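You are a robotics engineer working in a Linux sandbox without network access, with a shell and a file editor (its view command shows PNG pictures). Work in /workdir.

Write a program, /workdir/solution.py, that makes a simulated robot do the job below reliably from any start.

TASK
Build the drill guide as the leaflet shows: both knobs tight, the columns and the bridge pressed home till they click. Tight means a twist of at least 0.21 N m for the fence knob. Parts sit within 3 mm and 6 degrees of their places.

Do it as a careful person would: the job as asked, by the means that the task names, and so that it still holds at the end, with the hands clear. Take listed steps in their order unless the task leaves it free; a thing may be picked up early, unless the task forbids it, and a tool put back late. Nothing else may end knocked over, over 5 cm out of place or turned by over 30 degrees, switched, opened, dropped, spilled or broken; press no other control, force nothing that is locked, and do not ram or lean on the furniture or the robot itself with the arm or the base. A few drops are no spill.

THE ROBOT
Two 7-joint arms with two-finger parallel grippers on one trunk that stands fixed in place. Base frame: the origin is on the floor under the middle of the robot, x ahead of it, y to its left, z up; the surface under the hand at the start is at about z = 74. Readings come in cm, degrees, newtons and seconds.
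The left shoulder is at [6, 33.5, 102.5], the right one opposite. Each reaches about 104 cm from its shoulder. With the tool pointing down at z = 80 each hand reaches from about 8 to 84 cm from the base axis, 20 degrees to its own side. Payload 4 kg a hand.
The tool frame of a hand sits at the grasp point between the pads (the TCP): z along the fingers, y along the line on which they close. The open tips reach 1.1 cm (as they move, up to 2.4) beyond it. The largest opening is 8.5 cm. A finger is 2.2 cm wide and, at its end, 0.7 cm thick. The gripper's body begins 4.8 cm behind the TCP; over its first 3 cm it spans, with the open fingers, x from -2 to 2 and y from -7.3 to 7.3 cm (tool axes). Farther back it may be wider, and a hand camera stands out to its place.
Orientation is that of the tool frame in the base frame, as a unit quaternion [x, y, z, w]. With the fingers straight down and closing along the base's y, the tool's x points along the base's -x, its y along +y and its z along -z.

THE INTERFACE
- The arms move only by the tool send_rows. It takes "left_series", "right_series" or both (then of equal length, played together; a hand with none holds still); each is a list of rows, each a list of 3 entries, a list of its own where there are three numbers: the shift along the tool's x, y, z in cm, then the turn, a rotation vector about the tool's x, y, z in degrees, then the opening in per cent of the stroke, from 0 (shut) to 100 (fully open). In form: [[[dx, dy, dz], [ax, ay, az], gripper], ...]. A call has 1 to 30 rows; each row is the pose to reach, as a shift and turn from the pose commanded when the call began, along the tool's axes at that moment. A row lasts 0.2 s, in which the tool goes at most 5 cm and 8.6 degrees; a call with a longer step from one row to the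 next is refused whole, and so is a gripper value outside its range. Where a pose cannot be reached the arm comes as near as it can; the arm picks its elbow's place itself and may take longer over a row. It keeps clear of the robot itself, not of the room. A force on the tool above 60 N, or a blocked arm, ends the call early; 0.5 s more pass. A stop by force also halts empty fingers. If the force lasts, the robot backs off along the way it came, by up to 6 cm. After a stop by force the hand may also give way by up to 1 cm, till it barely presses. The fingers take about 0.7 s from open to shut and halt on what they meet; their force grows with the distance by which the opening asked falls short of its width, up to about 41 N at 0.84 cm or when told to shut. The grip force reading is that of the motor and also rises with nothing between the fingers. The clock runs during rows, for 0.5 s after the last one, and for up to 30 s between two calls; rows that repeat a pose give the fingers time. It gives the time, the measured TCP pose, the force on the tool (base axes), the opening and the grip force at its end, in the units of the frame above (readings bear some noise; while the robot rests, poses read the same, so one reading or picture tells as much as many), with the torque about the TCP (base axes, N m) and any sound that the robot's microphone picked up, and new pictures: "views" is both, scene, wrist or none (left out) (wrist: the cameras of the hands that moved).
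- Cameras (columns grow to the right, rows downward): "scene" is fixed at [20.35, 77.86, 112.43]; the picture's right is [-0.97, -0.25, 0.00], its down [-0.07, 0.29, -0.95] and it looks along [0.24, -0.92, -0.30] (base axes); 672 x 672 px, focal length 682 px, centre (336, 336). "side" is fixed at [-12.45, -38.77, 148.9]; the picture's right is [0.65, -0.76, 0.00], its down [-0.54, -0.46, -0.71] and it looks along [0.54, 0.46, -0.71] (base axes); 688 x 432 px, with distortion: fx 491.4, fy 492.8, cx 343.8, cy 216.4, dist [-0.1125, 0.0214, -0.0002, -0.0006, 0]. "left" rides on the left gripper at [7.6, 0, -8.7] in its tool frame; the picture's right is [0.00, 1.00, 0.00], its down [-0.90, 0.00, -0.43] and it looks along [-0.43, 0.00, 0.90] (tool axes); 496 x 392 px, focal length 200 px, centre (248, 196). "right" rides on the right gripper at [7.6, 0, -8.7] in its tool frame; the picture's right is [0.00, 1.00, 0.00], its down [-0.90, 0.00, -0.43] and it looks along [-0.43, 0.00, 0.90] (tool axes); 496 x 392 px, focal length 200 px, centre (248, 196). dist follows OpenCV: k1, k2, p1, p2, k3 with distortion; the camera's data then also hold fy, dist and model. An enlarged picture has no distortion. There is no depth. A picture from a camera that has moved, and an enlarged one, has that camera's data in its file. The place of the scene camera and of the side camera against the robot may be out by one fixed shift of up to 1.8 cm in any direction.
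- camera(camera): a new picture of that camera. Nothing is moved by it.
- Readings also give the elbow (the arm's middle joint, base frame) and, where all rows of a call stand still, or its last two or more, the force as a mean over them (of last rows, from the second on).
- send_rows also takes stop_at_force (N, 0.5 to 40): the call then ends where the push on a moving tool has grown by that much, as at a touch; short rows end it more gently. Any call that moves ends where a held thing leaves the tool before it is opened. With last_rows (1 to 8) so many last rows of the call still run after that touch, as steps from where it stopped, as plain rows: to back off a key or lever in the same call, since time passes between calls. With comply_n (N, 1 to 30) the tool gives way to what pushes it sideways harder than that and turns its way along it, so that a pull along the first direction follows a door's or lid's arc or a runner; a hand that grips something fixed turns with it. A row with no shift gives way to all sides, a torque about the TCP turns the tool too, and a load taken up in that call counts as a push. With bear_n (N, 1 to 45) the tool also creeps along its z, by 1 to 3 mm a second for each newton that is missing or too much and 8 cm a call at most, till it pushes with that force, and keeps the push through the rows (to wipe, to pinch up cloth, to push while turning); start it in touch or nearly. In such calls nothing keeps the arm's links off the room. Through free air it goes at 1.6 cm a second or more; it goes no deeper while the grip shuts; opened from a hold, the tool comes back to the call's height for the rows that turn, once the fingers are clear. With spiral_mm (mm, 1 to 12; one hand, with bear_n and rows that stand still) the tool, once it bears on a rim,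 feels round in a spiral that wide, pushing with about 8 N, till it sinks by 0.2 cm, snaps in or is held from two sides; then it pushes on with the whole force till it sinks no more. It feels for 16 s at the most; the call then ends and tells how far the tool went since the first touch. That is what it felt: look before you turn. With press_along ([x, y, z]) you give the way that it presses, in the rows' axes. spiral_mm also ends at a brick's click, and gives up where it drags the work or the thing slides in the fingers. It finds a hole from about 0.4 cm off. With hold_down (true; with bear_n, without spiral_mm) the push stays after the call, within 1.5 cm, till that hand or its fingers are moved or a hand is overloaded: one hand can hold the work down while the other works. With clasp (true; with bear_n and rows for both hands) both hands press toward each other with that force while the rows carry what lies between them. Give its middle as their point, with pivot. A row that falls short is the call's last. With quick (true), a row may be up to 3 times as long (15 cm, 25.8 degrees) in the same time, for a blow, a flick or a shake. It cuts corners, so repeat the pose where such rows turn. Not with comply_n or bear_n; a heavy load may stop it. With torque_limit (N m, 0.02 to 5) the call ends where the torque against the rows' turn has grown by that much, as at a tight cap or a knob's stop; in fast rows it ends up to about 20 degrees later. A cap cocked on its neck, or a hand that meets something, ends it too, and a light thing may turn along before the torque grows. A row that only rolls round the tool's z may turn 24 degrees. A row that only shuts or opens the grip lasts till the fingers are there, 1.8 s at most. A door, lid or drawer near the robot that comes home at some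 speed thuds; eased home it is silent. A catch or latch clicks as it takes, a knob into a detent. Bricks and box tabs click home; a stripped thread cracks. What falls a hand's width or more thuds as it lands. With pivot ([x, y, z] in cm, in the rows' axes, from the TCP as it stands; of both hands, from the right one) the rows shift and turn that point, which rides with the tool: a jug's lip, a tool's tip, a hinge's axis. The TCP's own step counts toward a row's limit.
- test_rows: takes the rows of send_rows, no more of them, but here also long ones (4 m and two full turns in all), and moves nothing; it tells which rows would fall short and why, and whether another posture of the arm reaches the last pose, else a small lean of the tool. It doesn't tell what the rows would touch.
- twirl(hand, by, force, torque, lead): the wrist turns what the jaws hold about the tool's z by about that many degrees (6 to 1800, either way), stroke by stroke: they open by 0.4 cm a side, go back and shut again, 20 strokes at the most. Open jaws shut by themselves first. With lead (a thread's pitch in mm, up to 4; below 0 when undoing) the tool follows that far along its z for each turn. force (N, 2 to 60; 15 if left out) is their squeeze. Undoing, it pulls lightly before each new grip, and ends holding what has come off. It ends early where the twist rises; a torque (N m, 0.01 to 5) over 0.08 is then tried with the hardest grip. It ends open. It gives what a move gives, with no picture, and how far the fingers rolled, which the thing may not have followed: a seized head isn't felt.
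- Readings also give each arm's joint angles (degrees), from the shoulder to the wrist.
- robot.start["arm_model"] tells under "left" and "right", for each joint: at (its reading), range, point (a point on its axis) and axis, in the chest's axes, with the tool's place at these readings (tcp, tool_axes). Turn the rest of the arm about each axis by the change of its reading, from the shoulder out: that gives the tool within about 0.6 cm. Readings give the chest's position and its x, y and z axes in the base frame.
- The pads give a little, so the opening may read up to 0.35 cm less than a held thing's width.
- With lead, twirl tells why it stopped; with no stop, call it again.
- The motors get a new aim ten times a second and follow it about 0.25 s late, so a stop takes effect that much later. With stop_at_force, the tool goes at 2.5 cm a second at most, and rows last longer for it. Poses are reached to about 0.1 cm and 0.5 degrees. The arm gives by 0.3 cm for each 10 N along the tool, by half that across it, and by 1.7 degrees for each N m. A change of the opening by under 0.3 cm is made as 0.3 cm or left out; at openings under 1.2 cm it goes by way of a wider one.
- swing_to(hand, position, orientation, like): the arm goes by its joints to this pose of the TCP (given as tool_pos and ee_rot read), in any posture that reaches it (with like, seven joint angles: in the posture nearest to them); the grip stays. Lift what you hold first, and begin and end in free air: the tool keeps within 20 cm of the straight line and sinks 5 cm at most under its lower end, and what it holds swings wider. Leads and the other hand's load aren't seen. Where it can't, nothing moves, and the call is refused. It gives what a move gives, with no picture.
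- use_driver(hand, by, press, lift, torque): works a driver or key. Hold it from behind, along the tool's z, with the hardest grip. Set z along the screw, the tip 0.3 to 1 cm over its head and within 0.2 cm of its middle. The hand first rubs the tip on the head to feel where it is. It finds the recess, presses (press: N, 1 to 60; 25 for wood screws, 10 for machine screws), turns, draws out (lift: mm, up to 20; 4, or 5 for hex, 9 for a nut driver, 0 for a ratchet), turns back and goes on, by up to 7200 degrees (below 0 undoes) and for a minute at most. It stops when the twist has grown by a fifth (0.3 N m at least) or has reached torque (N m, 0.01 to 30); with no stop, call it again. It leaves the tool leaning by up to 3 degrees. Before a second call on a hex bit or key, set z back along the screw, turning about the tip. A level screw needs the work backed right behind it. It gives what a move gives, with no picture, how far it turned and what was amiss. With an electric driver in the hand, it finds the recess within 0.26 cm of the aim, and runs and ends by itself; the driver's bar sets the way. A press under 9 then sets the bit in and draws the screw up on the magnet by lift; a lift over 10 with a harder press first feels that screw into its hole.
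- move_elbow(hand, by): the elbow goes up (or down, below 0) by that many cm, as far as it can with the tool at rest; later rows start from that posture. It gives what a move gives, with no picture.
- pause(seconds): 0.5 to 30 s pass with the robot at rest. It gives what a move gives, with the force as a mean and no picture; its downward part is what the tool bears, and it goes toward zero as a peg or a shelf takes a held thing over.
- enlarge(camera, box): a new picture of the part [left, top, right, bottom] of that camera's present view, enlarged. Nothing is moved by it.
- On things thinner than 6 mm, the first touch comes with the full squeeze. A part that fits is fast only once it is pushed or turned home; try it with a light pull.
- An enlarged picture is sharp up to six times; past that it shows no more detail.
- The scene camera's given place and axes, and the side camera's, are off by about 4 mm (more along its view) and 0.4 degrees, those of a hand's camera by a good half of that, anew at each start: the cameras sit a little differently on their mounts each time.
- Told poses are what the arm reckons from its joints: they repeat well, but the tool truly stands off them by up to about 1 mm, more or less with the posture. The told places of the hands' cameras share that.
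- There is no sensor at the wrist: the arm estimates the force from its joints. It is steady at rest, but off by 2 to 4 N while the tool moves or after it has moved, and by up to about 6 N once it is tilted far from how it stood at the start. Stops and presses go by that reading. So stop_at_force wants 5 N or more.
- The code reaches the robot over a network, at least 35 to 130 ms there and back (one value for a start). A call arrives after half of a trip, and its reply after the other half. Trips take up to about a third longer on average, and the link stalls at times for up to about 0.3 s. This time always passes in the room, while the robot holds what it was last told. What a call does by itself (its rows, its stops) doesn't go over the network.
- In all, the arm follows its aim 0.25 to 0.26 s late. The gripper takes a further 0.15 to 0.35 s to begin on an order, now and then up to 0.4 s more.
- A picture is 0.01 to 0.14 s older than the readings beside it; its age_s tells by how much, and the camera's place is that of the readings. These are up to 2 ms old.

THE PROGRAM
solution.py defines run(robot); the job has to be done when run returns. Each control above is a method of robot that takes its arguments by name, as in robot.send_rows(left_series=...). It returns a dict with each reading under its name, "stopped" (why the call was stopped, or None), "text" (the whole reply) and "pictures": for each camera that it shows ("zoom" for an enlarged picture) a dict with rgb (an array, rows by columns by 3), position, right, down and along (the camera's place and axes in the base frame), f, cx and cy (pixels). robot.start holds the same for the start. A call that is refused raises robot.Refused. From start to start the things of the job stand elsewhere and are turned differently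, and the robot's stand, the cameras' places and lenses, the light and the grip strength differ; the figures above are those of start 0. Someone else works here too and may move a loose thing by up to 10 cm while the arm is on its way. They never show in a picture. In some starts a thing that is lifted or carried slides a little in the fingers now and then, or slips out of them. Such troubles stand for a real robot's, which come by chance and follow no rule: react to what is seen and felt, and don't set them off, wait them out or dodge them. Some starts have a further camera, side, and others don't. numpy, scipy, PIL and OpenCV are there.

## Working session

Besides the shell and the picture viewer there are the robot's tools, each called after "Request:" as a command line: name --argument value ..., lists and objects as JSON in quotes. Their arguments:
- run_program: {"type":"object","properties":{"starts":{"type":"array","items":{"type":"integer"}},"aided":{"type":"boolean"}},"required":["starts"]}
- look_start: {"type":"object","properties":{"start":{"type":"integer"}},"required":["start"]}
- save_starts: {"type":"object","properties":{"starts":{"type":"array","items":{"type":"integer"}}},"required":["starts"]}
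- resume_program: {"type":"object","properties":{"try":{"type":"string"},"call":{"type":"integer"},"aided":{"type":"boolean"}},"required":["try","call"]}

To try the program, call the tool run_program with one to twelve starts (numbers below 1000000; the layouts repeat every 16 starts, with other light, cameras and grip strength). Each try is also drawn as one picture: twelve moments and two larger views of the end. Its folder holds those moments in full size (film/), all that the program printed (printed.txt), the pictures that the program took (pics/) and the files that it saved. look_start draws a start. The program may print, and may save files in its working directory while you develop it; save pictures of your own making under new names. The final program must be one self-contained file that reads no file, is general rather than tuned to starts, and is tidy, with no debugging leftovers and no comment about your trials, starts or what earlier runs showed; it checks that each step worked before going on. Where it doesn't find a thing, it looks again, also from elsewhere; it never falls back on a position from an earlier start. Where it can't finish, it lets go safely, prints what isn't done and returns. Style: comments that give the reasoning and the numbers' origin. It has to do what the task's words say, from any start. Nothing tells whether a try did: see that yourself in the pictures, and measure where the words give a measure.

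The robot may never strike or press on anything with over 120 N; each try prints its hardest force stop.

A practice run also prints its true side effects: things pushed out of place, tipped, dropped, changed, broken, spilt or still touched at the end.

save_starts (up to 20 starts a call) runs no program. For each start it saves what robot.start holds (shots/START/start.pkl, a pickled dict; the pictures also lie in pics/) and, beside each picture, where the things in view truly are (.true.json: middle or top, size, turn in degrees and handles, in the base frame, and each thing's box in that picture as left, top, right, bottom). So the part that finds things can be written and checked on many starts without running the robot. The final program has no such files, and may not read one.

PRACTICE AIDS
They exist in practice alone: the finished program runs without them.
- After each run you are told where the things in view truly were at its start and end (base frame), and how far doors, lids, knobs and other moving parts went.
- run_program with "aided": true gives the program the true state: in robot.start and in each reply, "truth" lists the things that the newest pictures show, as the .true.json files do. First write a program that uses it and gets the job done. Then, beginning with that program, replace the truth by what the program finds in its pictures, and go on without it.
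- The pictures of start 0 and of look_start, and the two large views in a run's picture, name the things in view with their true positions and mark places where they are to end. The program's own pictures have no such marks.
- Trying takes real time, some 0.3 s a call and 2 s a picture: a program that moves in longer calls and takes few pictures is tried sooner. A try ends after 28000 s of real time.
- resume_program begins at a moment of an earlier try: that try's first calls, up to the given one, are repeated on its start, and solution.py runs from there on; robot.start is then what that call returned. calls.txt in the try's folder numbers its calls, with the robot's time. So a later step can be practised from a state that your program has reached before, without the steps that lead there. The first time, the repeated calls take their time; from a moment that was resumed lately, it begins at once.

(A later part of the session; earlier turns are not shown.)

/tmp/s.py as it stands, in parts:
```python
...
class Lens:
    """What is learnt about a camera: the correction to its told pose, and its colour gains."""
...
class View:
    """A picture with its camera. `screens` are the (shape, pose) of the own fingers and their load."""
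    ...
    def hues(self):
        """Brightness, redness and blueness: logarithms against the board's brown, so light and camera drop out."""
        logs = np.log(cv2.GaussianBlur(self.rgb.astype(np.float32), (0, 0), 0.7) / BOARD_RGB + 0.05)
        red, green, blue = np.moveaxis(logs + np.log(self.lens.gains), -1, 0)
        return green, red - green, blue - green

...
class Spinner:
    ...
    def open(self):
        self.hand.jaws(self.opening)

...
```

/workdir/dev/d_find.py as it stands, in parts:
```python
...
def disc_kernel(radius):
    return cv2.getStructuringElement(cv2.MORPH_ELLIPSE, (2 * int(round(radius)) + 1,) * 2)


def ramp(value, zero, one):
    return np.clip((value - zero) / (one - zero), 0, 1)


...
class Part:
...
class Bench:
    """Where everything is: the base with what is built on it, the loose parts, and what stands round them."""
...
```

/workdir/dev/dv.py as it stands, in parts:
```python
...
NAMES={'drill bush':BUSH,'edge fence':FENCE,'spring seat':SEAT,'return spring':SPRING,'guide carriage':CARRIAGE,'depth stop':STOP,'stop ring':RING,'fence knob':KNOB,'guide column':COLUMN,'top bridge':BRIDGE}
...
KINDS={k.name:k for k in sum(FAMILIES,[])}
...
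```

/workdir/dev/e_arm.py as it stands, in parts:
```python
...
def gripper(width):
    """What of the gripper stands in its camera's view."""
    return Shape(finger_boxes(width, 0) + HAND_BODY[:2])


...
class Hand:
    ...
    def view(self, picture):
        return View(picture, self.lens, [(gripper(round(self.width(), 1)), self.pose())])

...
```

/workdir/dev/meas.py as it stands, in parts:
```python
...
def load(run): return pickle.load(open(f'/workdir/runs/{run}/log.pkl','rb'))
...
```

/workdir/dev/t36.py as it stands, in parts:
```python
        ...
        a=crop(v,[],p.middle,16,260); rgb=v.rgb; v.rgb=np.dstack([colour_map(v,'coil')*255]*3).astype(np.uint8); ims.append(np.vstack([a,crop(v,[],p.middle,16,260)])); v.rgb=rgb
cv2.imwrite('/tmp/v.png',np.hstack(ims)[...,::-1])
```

```bash
cd /workdir/dev; cat >> dv.py <<'E'
def drop_cases(run):
    d=pickle.load(open('/workdir/dev/cache/D_%s.pkl'%run,'rb'))
    for c in d['cases']:
        b=Bench(74.); b.base,b.board,b.floor,b.clutter=c['base'],c['board'],d['floor'],d['clutter']
        b.fixed=[(globals()[n],T) for n,T in c['fixed']]; b.loose=[Part(KINDS[n],T,s) for n,T,s in c['loose']]; b.built=[(KINDS[n],T) for n,T in c['built']]
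        V=[]
        for v in c['views']:
            l=Lens(); l.mount,l.gains=v['mount'],v['gains']; V.append(View(v['pic'],l,[(gripper(round(abs(v['width']),1)),v['tool'])]))
        c['start']=d['start']
        yield c,b,V
E
sleep 45; ls cache/D_*; cat > t40.py <<'E'
from dv import *
for run in sys.argv[1:]:
    for i,(c,b,V) in enumerate(drop_cases('027_start'+run)):
        k=c['kind'] if c['what']=='inspect' else c['kind'][0]
        tr=[(np.round(np.array(t['centre'])-b.base[:3,3],1).tolist(),t['tilt'],t['yaw']) for t in c['truth'] if NAMES.get(t['name']) is KINDS[k]]
        print(run,i,c['what'],c['n'],k,len(V),'%.2f'%c['got'][1] if 'got' in c else '',tr)
E
python t40.py 54 59 60 62 63 | cut -c1-150
```

```text
cache/D_027_start54.pkl
cache/D_027_start58.pkl
cache/D_027_start59.pkl
cache/D_027_start60.pkl
cache/D_027_start62.pkl
54 0 inspect 43 fence 2 0.71 [([-13.3, -0.8, 1.3], 6, 89.0)]
54 1 inspect 57 fence 2 0.20 [([-7.2, -0.3, 2.4], 23, -138.0)]
54 2 find 64 fence 3  [([-7.2, -0.3, 2.4], 23, -138.0)]
54 3 inspect 68 fence 2 0.20 [([-7.2, -0.3, 2.4], 23, -138.0)]
54 4 find 94 fence 12  [([-7.2, -0.3, 2.4], 23, -138.0)]
54 5 inspect 99 fence 2 0.12 [([-7.2, -0.3, 2.4], 23, -138.0)]
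54 6 find 124 fence 12  [([-7.2, -0.3, 2.4], 23, -138.0)]
54 7 inspect 129 fence 2 0.11 [([-7.2, -0.3, 2.4], 23, -138.0)]
54 8 find 154 fence 12  [([-7.2, -0.3, 2.4], 23, -138.0)]
54 9 inspect 158 fence 2 0.00 [([-7.2, -0.3, 2.4], 23, -138.0)]
54 10 inspect 164 fence 2 0.20 [([-7.2, -0.3, 2.4], 23, -138.0)]
54 11 find 189 fence 12  [([-7.2, -0.3, 2.4], 23, -138.0)]
54 12 inspect 194 fence 2 0.24 [([-7.2, -0.3, 2.4], 23, -138.0)]
54 13 find 219 fence 12  [([-7.2, -0.3, 2.4], 23, -138.0)]
54 14 inspect 223 fence 2 0.18 [([-7.2, -0.3, 2.4], 23, -138.0)]
54 15 find 249 fence 12  [([-7.2, -0.3, 2.4], 23, -138.0)]
54 16 inspect 253 fence 2 0.00 [([-7.2, -0.3, 2.4], 23, -138.0)]
54 17 inspect 258 fence 2 0.23 [([-7.2, -0.3, 2.4], 23, -138.0)]
54 18 find 283 fence 12  [([-7.2, -0.3, 2.4], 23, -138.0)]
54 19 inspect 288 fence 2 0.27 [([-7.2, -0.3, 2.4], 23, -138.0)]
54 20 find 313 fence 12  [([-7.2, -0.3, 2.4], 23, -138.0)]
54 21 inspect 318 fence 2 0.20 [([-7.2, -0.3, 2.4], 23, -138.0)]
54 22 find 343 fence 12  [([-7.2, -0.3, 2.4], 23, -138.0)]
54 23 inspect 347 fence 2 0.18 [([-7.2, -0.3, 2.4], 23, -138.0)]
54 24 find 373 fence 12  [([-7.2, -0.3, 2.4], 23, -138.0)]
54 25 inspect 377 fence 2 0.17 [([-7.2, -0.3, 2.4], 23, -138.0)]
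54 26 find 403 fence 12  [([-7.2, -0.3, 2.4], 23, -138.0)]
54 27 inspect 408 fence 2 0.20 [([-7.2, -0.3, 2.4], 23, -138.0)]
54 28 inspect 412 fence 2 0.21 [([-7.2, -0.3, 2.4], 23, -138.0)]
59 0 inspect 43 fence 2 0.70 [([-14.1, 3.8, 1.2], 0, 107.0)]
59 1 inspect 58 fence 2 0.27 [([-6.8, 0.9, 2.2], 23, -49.0)]
59 2 find 65 fence 3  [([-6.8, 0.9, 2.2], 23, -49.0)]
59 3 inspect 70 fence 2 0.32 [([-6.8, 0.9, 2.2], 23, -49.0)]
59 4 inspect 74 fence 2 0.22 [([-6.8, 0.9, 2.2], 23, -49.0)]
59 5 find 81 fence 3  [([-6.8, 0.9, 2.2], 23, -49.0)]
59 6 inspect 85 fence 2 0.22 [([-6.8, 0.9, 2.2], 23, -49.0)]
59 7 find 111 fence 12  [([-6.8, 0.9, 2.2], 23, -49.0)]
59 8 inspect 115 fence 2 0.29 [([-6.8, 0.9, 2.2], 23, -49.0)]
59 9 find 122 fence 3  [([-6.8, 0.9, 2.2], 23, -49.0)]
59 10 inspect 126 fence 2 0.42 [([-6.8, 0.9, 2.2], 23, -49.0)]
59 11 inspect 149 bush 2 0.79 [([-6.8, 23.9, 1.0], 0, -176.0)]
59 12 inspect 163 bush 2 0.74 [([-1.5, 8.0, 2.2], 0, 30.0)]
59 13 inspect 185 column 2 0.53 [([8.7, 24.9, 8.2], 0, 90.0), ([8.7, 18.4, 8.2], 0, 90.0)]
59 14 inspect 199 column 2 0.46 [([8.7, 24.9, 8.2], 0, 90.0), ([3.3, -0.8, 9.4], 0, 176.0)]
59 15 inspect 210 column 2 0.26 [([8.7, 24.9, 8.2], 0, 90.0), ([-8.6, -11.9, 0.6], 90, -117.0)]
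59 16 find 216 column 3  [([8.7, 24.9, 8.2], 0, 90.0), ([-8.6, -11.9, 0.6], 90, -117.0)]
59 17 inspect 221 column 2 0.49 [([8.7, 24.9, 8.2], 0, 90.0), ([-8.6, -11.9, 0.6], 90, -117.0)]
59 18 inspect 250 column 2 0.36 [([1.3, -5.5, 9.4], 0, -175.0), ([-8.6, -11.9, 0.6], 90, -117.0)]
59 19 inspect 256 column 2 0.39 [([1.3, -5.5, 9.4], 0, -175.0), ([-8.6, -11.9, 0.6], 90, -117.0)]
59 20 inspect 260 column 2 0.38 [([1.3, -5.5, 9.4], 0, -175.0), ([-8.6, -11.9, 0.6], 90, -117.0)]
59 21 inspect 264 column 2 0.45 [([1.3, -5.5, 9.4], 0, -175.0), ([-8.6, -11.9, 0.6], 90, -117.0)]
60 0 inspect 43 fence 2 0.53 [([-14.9, -0.0, 1.3], 0, -90.0)]
60 1 inspect 57 fence 2 0.47 [([-8.1, 0.1, 0.6], 18, -90.0)]
60 2 inspect 61 fence 2 0.42 [([-8.1, 0.1, 0.6], 18, -90.0)]
60 3 inspect 65 fence 2 0.53 [([-8.1, 0.1, 0.6], 18, -90.0)]
60 4 inspect 69 fence 2 0.55 [([-8.1, 0.1, 0.6], 18, -90.0)]
60 5 inspect 73 fence 2 0.52 [([-8.1, 0.1, 0.6], 18, -90.0)]
60 6 inspect 77 fence 2 0.49 [([-8.1, 0.1, 0.6], 18, -90.0)]
60 7 inspect 81 fence 2 0.49 [([-8.1, 0.1, 0.6], 18, -90.0)]
60 8 inspect 85 fence 2 0.48 [([-8.1, 0.1, 0.6], 18, -90.0)]
60 9 inspect 89 fence 2 0.47 [([-8.1, 0.1, 0.6], 18, -90.0)]
62 0 inspect 44 fence 2 0.71 [([-14.9, -0.0, 1.4], 0, -90.0)]
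62 1 inspect 58 fence 2 0.77 [([-14.9, -0.0, 1.4], 0, -90.0)]
62 2 inspect 78 bush 2 0.74 [([-1.0, 13.7, 1.2], 0, -38.0)]
62 3 inspect 92 bush 2 0.30 [([-0.4, -1.9, 2.4], 180, 23.0)]
62 4 inspect 118 column 2 0.58 [([9.1, 24.8, 8.4], 0, 90.0), ([9.1, 18.3, 8.4], 0, 90.0)]
62 5 inspect 132 column 2 0.59 [([9.1, 24.8, 8.4], 0, 90.0), ([6.9, 11.8, 8.4], 0, 56.0)]
62 6 inspect 156 column 2 0.40 [([9.2, 24.8, 8.4], 0, 90.0), ([1.7, -5.7, 9.6], 0, -44.0)]
62 7 inspect 170 column 2 0.44 [([4.7, 17.3, 0.8], 90, -180.0), ([1.7, -5.7, 9.6], 0, -44.0)]
62 8 inspect 175 column 2 0.45 [([4.7, 17.3, 0.8], 90, -180.0), ([1.7, -5.7, 9.6], 0, -44.0)]
62 9 inspect 179 column 2 0.46 [([4.7, 17.3, 0.8], 90, -180.0), ([1.7, -5.7, 9.6], 0, -44.0)]
62 10 inspect 183 column 2 0.49 [([4.7, 17.3, 0.8], 90, -180.0), ([1.7, -5.7, 9.6], 0, -44.0)]
62 11 inspect 187 column 2 0.51 [([4.7, 17.3, 0.8], 90, -180.0), ([1.7, -5.7, 9.6], 0, -44.0)]
62 12 inspect 191 column 2 0.53 [([4.7, 17.3, 0.8], 90, -180.0), ([1.7, -5.7, 9.6], 0, -44.0)]
62 13 inspect 195 column 2 0.51 [([4.7, 17.3, 0.8], 90, -180.0), ([1.7, -5.7, 9.6], 0, -44.0)]
62 14 inspect 199 column 2 0.52 [([4.7, 17.3, 0.8], 90, -180.0), ([1.7, -5.7, 9.6], 0, -44.0)]
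62 15 inspect 203 column 2 0.52 [([4.7, 17.3, 0.8], 90, -180.0), ([1.7, -5.7, 9.6], 0, -44.0)]Traceback (most recent call last):
  File "/workdir/dev/t40.py", line 3, in <module>
    for i,(c,b,V) in enumerate(drop_cases('027_start'+run)):
                     ~~~~~~~~~^^^^^^^^^^^^^^^^^^^^^^^^^^^^^
  File "/workdir/dev/dv.py", line 84, in drop_cases
    d=pickle.load(open('/workdir/dev/cache/D_%s.pkl'%run,'rb'))
                  ~~~~^^^^^^^^^^^^^^^^^^^^^^^^^^^^^^^^^^^^^^^^
FileNotFoundError: [Errno 2] No such file or directory: '/workdir/dev/cache/D_027_start63.pkl'
```

```bash
cd /workdir/dev; export OMP_NUM_THREADS=1; (python t39.py 027_start63 > /tmp/a.log 2>&1 &); cat > t41.py <<'E'
from dv import *
ims=[]
for a in sys.argv[1:]:
    run,i=a.split(':'); 
    for j,(c,b,V) in enumerate(drop_cases('027_start'+run)):
        if j==int(i):
            for v in V[:3]:
                im=cv2.resize(np.ascontiguousarray(v.rgb),(400,int(400*v.rgb.shape[0]/v.rgb.shape[1]))); im=np.pad(im,((0,max(0,320-im.shape[0])),(0,0),(0,0)))[:320].copy()
                cv2.putText(im,a,(3,14),0,0.5,(255,255,0),1); ims.append(im)
            break
while len(ims)%4: ims.append(0*ims[0])
cv2.imwrite('/tmp/v.png',np.vstack([np.hstack(ims[i:i+4]) for i in range(0,len(ims),4)])[...,::-1])
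E
python t41.py 54:1 54:2 59:1 60:1 59:16
```

```text
(no output)
```

View /tmp/v.png

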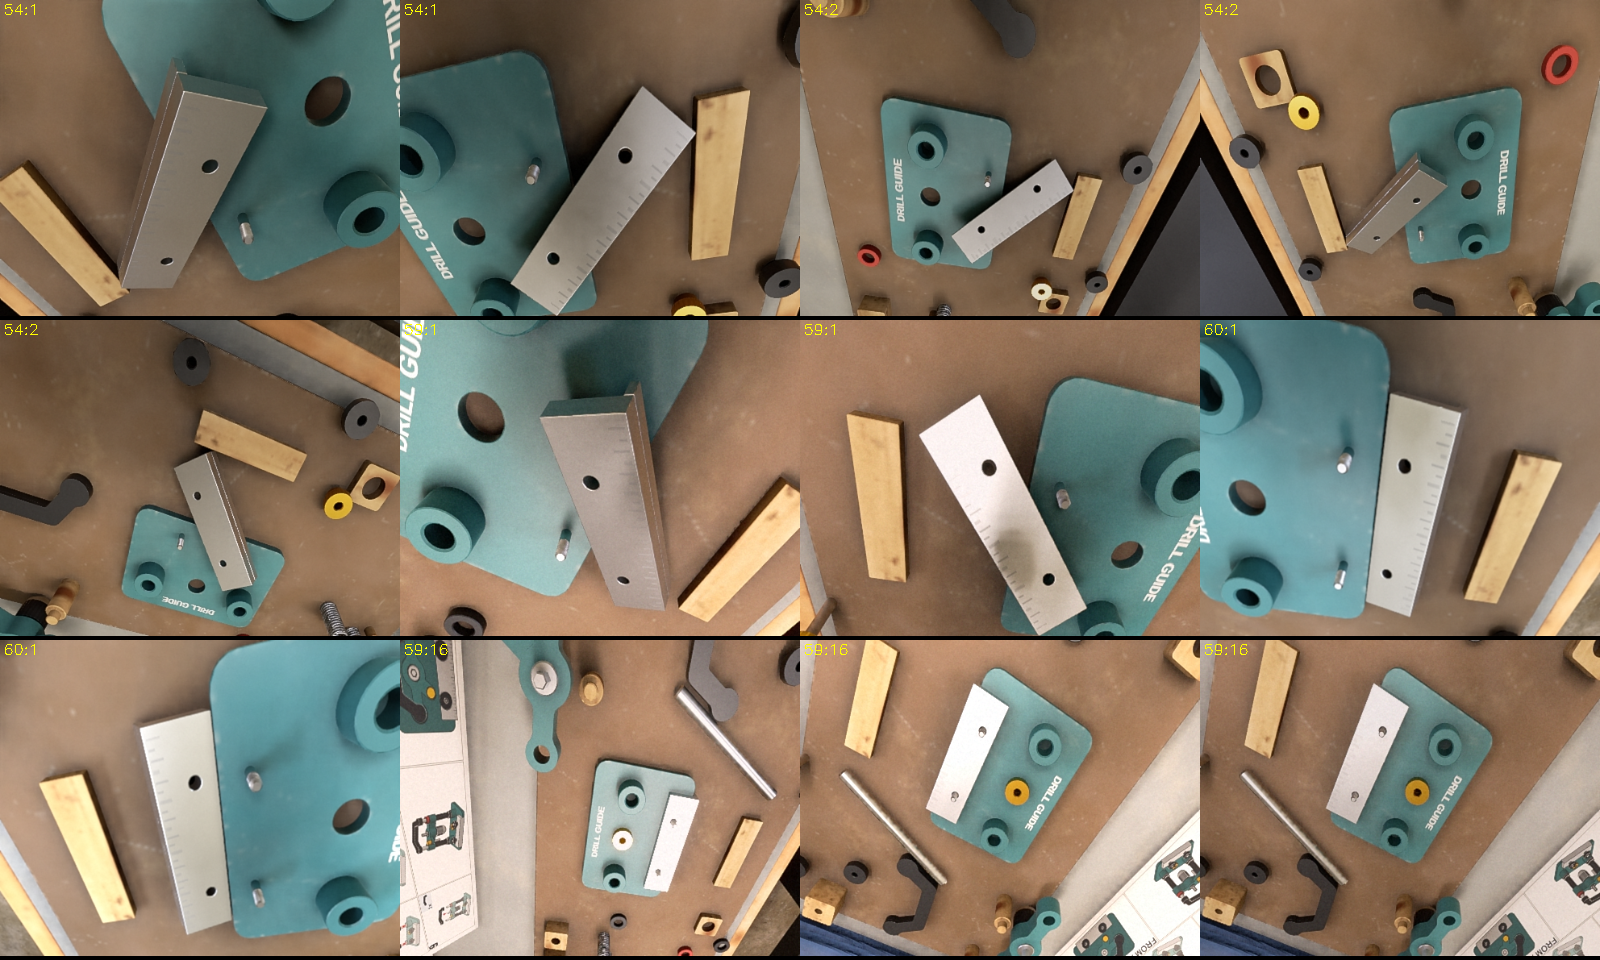

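```bash
cd /workdir/dev; sleep 200; cat /tmp/a.log | tail -1; export OMP_NUM_THREADS=1; python t40.py 63 | cut -c1-150; cat > t42.py <<'E'
from dv import *
ims=[]
def steel(view):
    light,red,blue=view.hues()
    grey = ramp(0.2 * blue - 0.135 * red, 0.015, 0.04) * ramp(red, -0.36, -0.26) * ramp(blue, 0.46, 0.36)
    return grey*ramp(light,0.1,0.45), grey*ramp(light - cv2.morphologyEx(light, cv2.MORPH_OPEN, disc_kernel(view.f / 30)), 0.05, 0.3)
for a in sys.argv[1:]:
    run,i=a.split(':'); 
    for j,(c,b,V) in enumerate(drop_cases('027_start'+run)):
        if j==int(i):
            for v in V[:2]:
              for im in [v.rgb]+[np.dstack([255*m]*3).astype(np.uint8) for m in steel(v)]:
                im=cv2.resize(np.ascontiguousarray(im),(300,int(300*v.rgb.shape[0]/v.rgb.shape[1]))); im=np.pad(im,((0,max(0,240-im.shape[0])),(0,0),(0,0)))[:240].copy()
                cv2.putText(im,a,(3,14),0,0.5,(255,255,0),1); ims.append(im)
            break
cv2.imwrite('/tmp/v.png',np.vstack([np.hstack(ims[i:i+6]) for i in range(0,len(ims),6)])[...,::-1])
E
python t42.py 59:16 62:7 63:4 63:6 62:5
```

```text
Traceback (most recent call last):
  File "/workdir/dev/t40.py", line 3, in <module>
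    for i,(c,b,V) in enumerate(drop_cases('027_start'+run)):
                     ~~~~~~~~~^^^^^^^^^^^^^^^^^^^^^^^^^^^^^
  File "/workdir/dev/dv.py", line 84, in drop_cases
    d=pickle.load(open('/workdir/dev/cache/D_%s.pkl'%run,'rb'))
                  ~~~~^^^^^^^^^^^^^^^^^^^^^^^^^^^^^^^^^^^^^^^^
FileNotFoundError: [Errno 2] No such file or directory: '/workdir/dev/cache/D_027_start63.pkl'
Traceback (most recent call last):
  File "/workdir/dev/t42.py", line 9, in <module>
    for j,(c,b,V) in enumerate(drop_cases('027_start'+run)):
                     ~~~~~~~~~^^^^^^^^^^^^^^^^^^^^^^^^^^^^^
  File "/workdir/dev/dv.py", line 84, in drop_cases
    d=pickle.load(open('/workdir/dev/cache/D_%s.pkl'%run,'rb'))
                  ~~~~^^^^^^^^^^^^^^^^^^^^^^^^^^^^^^^^^^^^^^^^
FileNotFoundError: [Errno 2] No such file or directory: '/workdir/dev/cache/D_027_start63.pkl'
```

View /tmp/v.png

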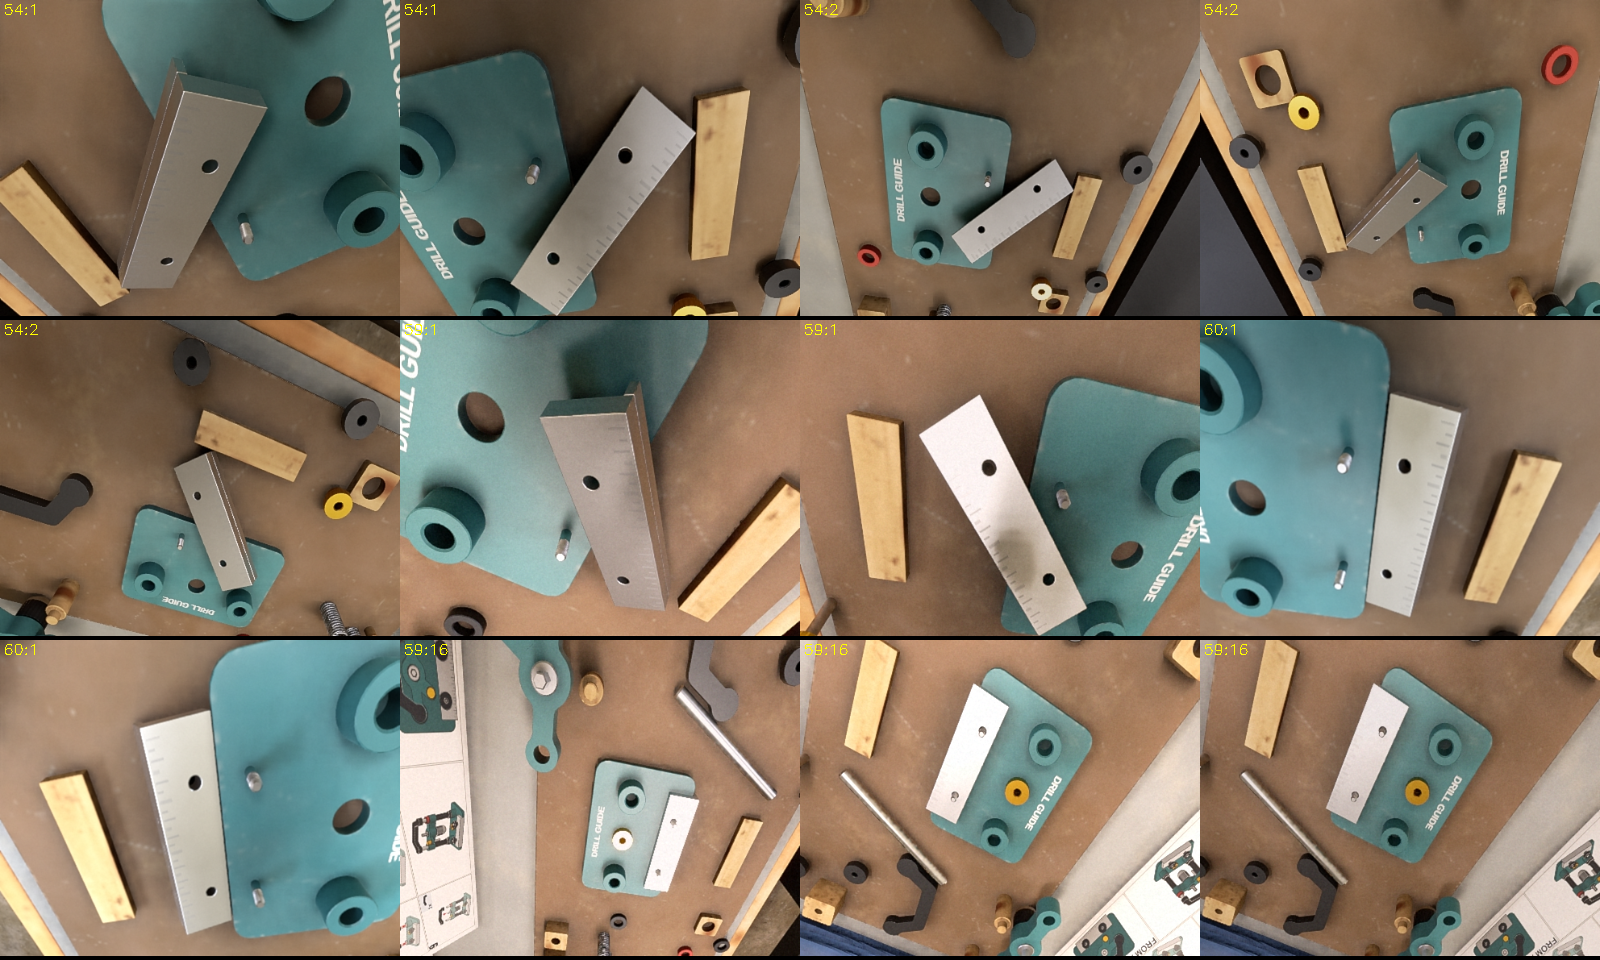

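```bash
cd /workdir/dev; while pgrep -f t39.py >/dev/null; do sleep 5; done; export OMP_NUM_THREADS=1; python t40.py 63 | cut -c1-150; python t42.py 59:16 62:7 63:4 63:6 62:5
```

```text
63 0 inspect 43 fence 2 0.76 [([-14.9, 0.0, 1.4], 0, -90.0)]
63 1 inspect 63 bush 2 0.79 [([-15.1, 27.5, 1.2], 0, 118.0)]
63 2 inspect 77 bush 2 0.73 [([-10.0, 19.1, 1.2], 0, 113.0)]
63 3 inspect 97 column 2 0.59 [([9.0, 25.0, 8.4], 0, 90.0), ([9.0, 18.5, 8.4], 0, 90.0)]
63 4 inspect 112 column 2 0.46 [([9.0, 25.0, 8.4], 0, 90.0), ([14.2, -6.2, 0.6], 97, -106.0)]
63 5 inspect 119 column 2 0.33 [([9.0, 25.0, 8.4], 0, 90.0), ([14.2, -6.2, 0.6], 97, -106.0)]
63 6 inspect 129 column 2 0.35 [([9.0, 25.0, 8.4], 0, 90.0), ([14.2, -6.2, 0.6], 97, -106.0)]
63 7 inspect 133 column 2 0.40 [([9.0, 25.0, 8.4], 0, 90.0), ([14.2, -6.2, 0.6], 97, -106.0)]
63 8 inspect 137 column 2 0.40 [([9.0, 25.0, 8.4], 0, 90.0), ([14.2, -6.2, 0.6], 97, -106.0)]
63 9 inspect 141 column 2 0.38 [([9.0, 25.0, 8.4], 0, 90.0), ([14.2, -6.2, 0.6], 97, -106.0)]
63 10 inspect 145 column 2 0.45 [([9.0, 25.0, 8.4], 0, 90.0), ([14.2, -6.2, 0.6], 97, -106.0)]
63 11 inspect 149 column 2 0.42 [([9.0, 25.0, 8.4], 0, 90.0), ([14.2, -6.2, 0.6], 97, -106.0)]
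63 12 inspect 153 column 2 0.45 [([9.0, 25.0, 8.4], 0, 90.0), ([14.2, -6.2, 0.6], 97, -106.0)]
```

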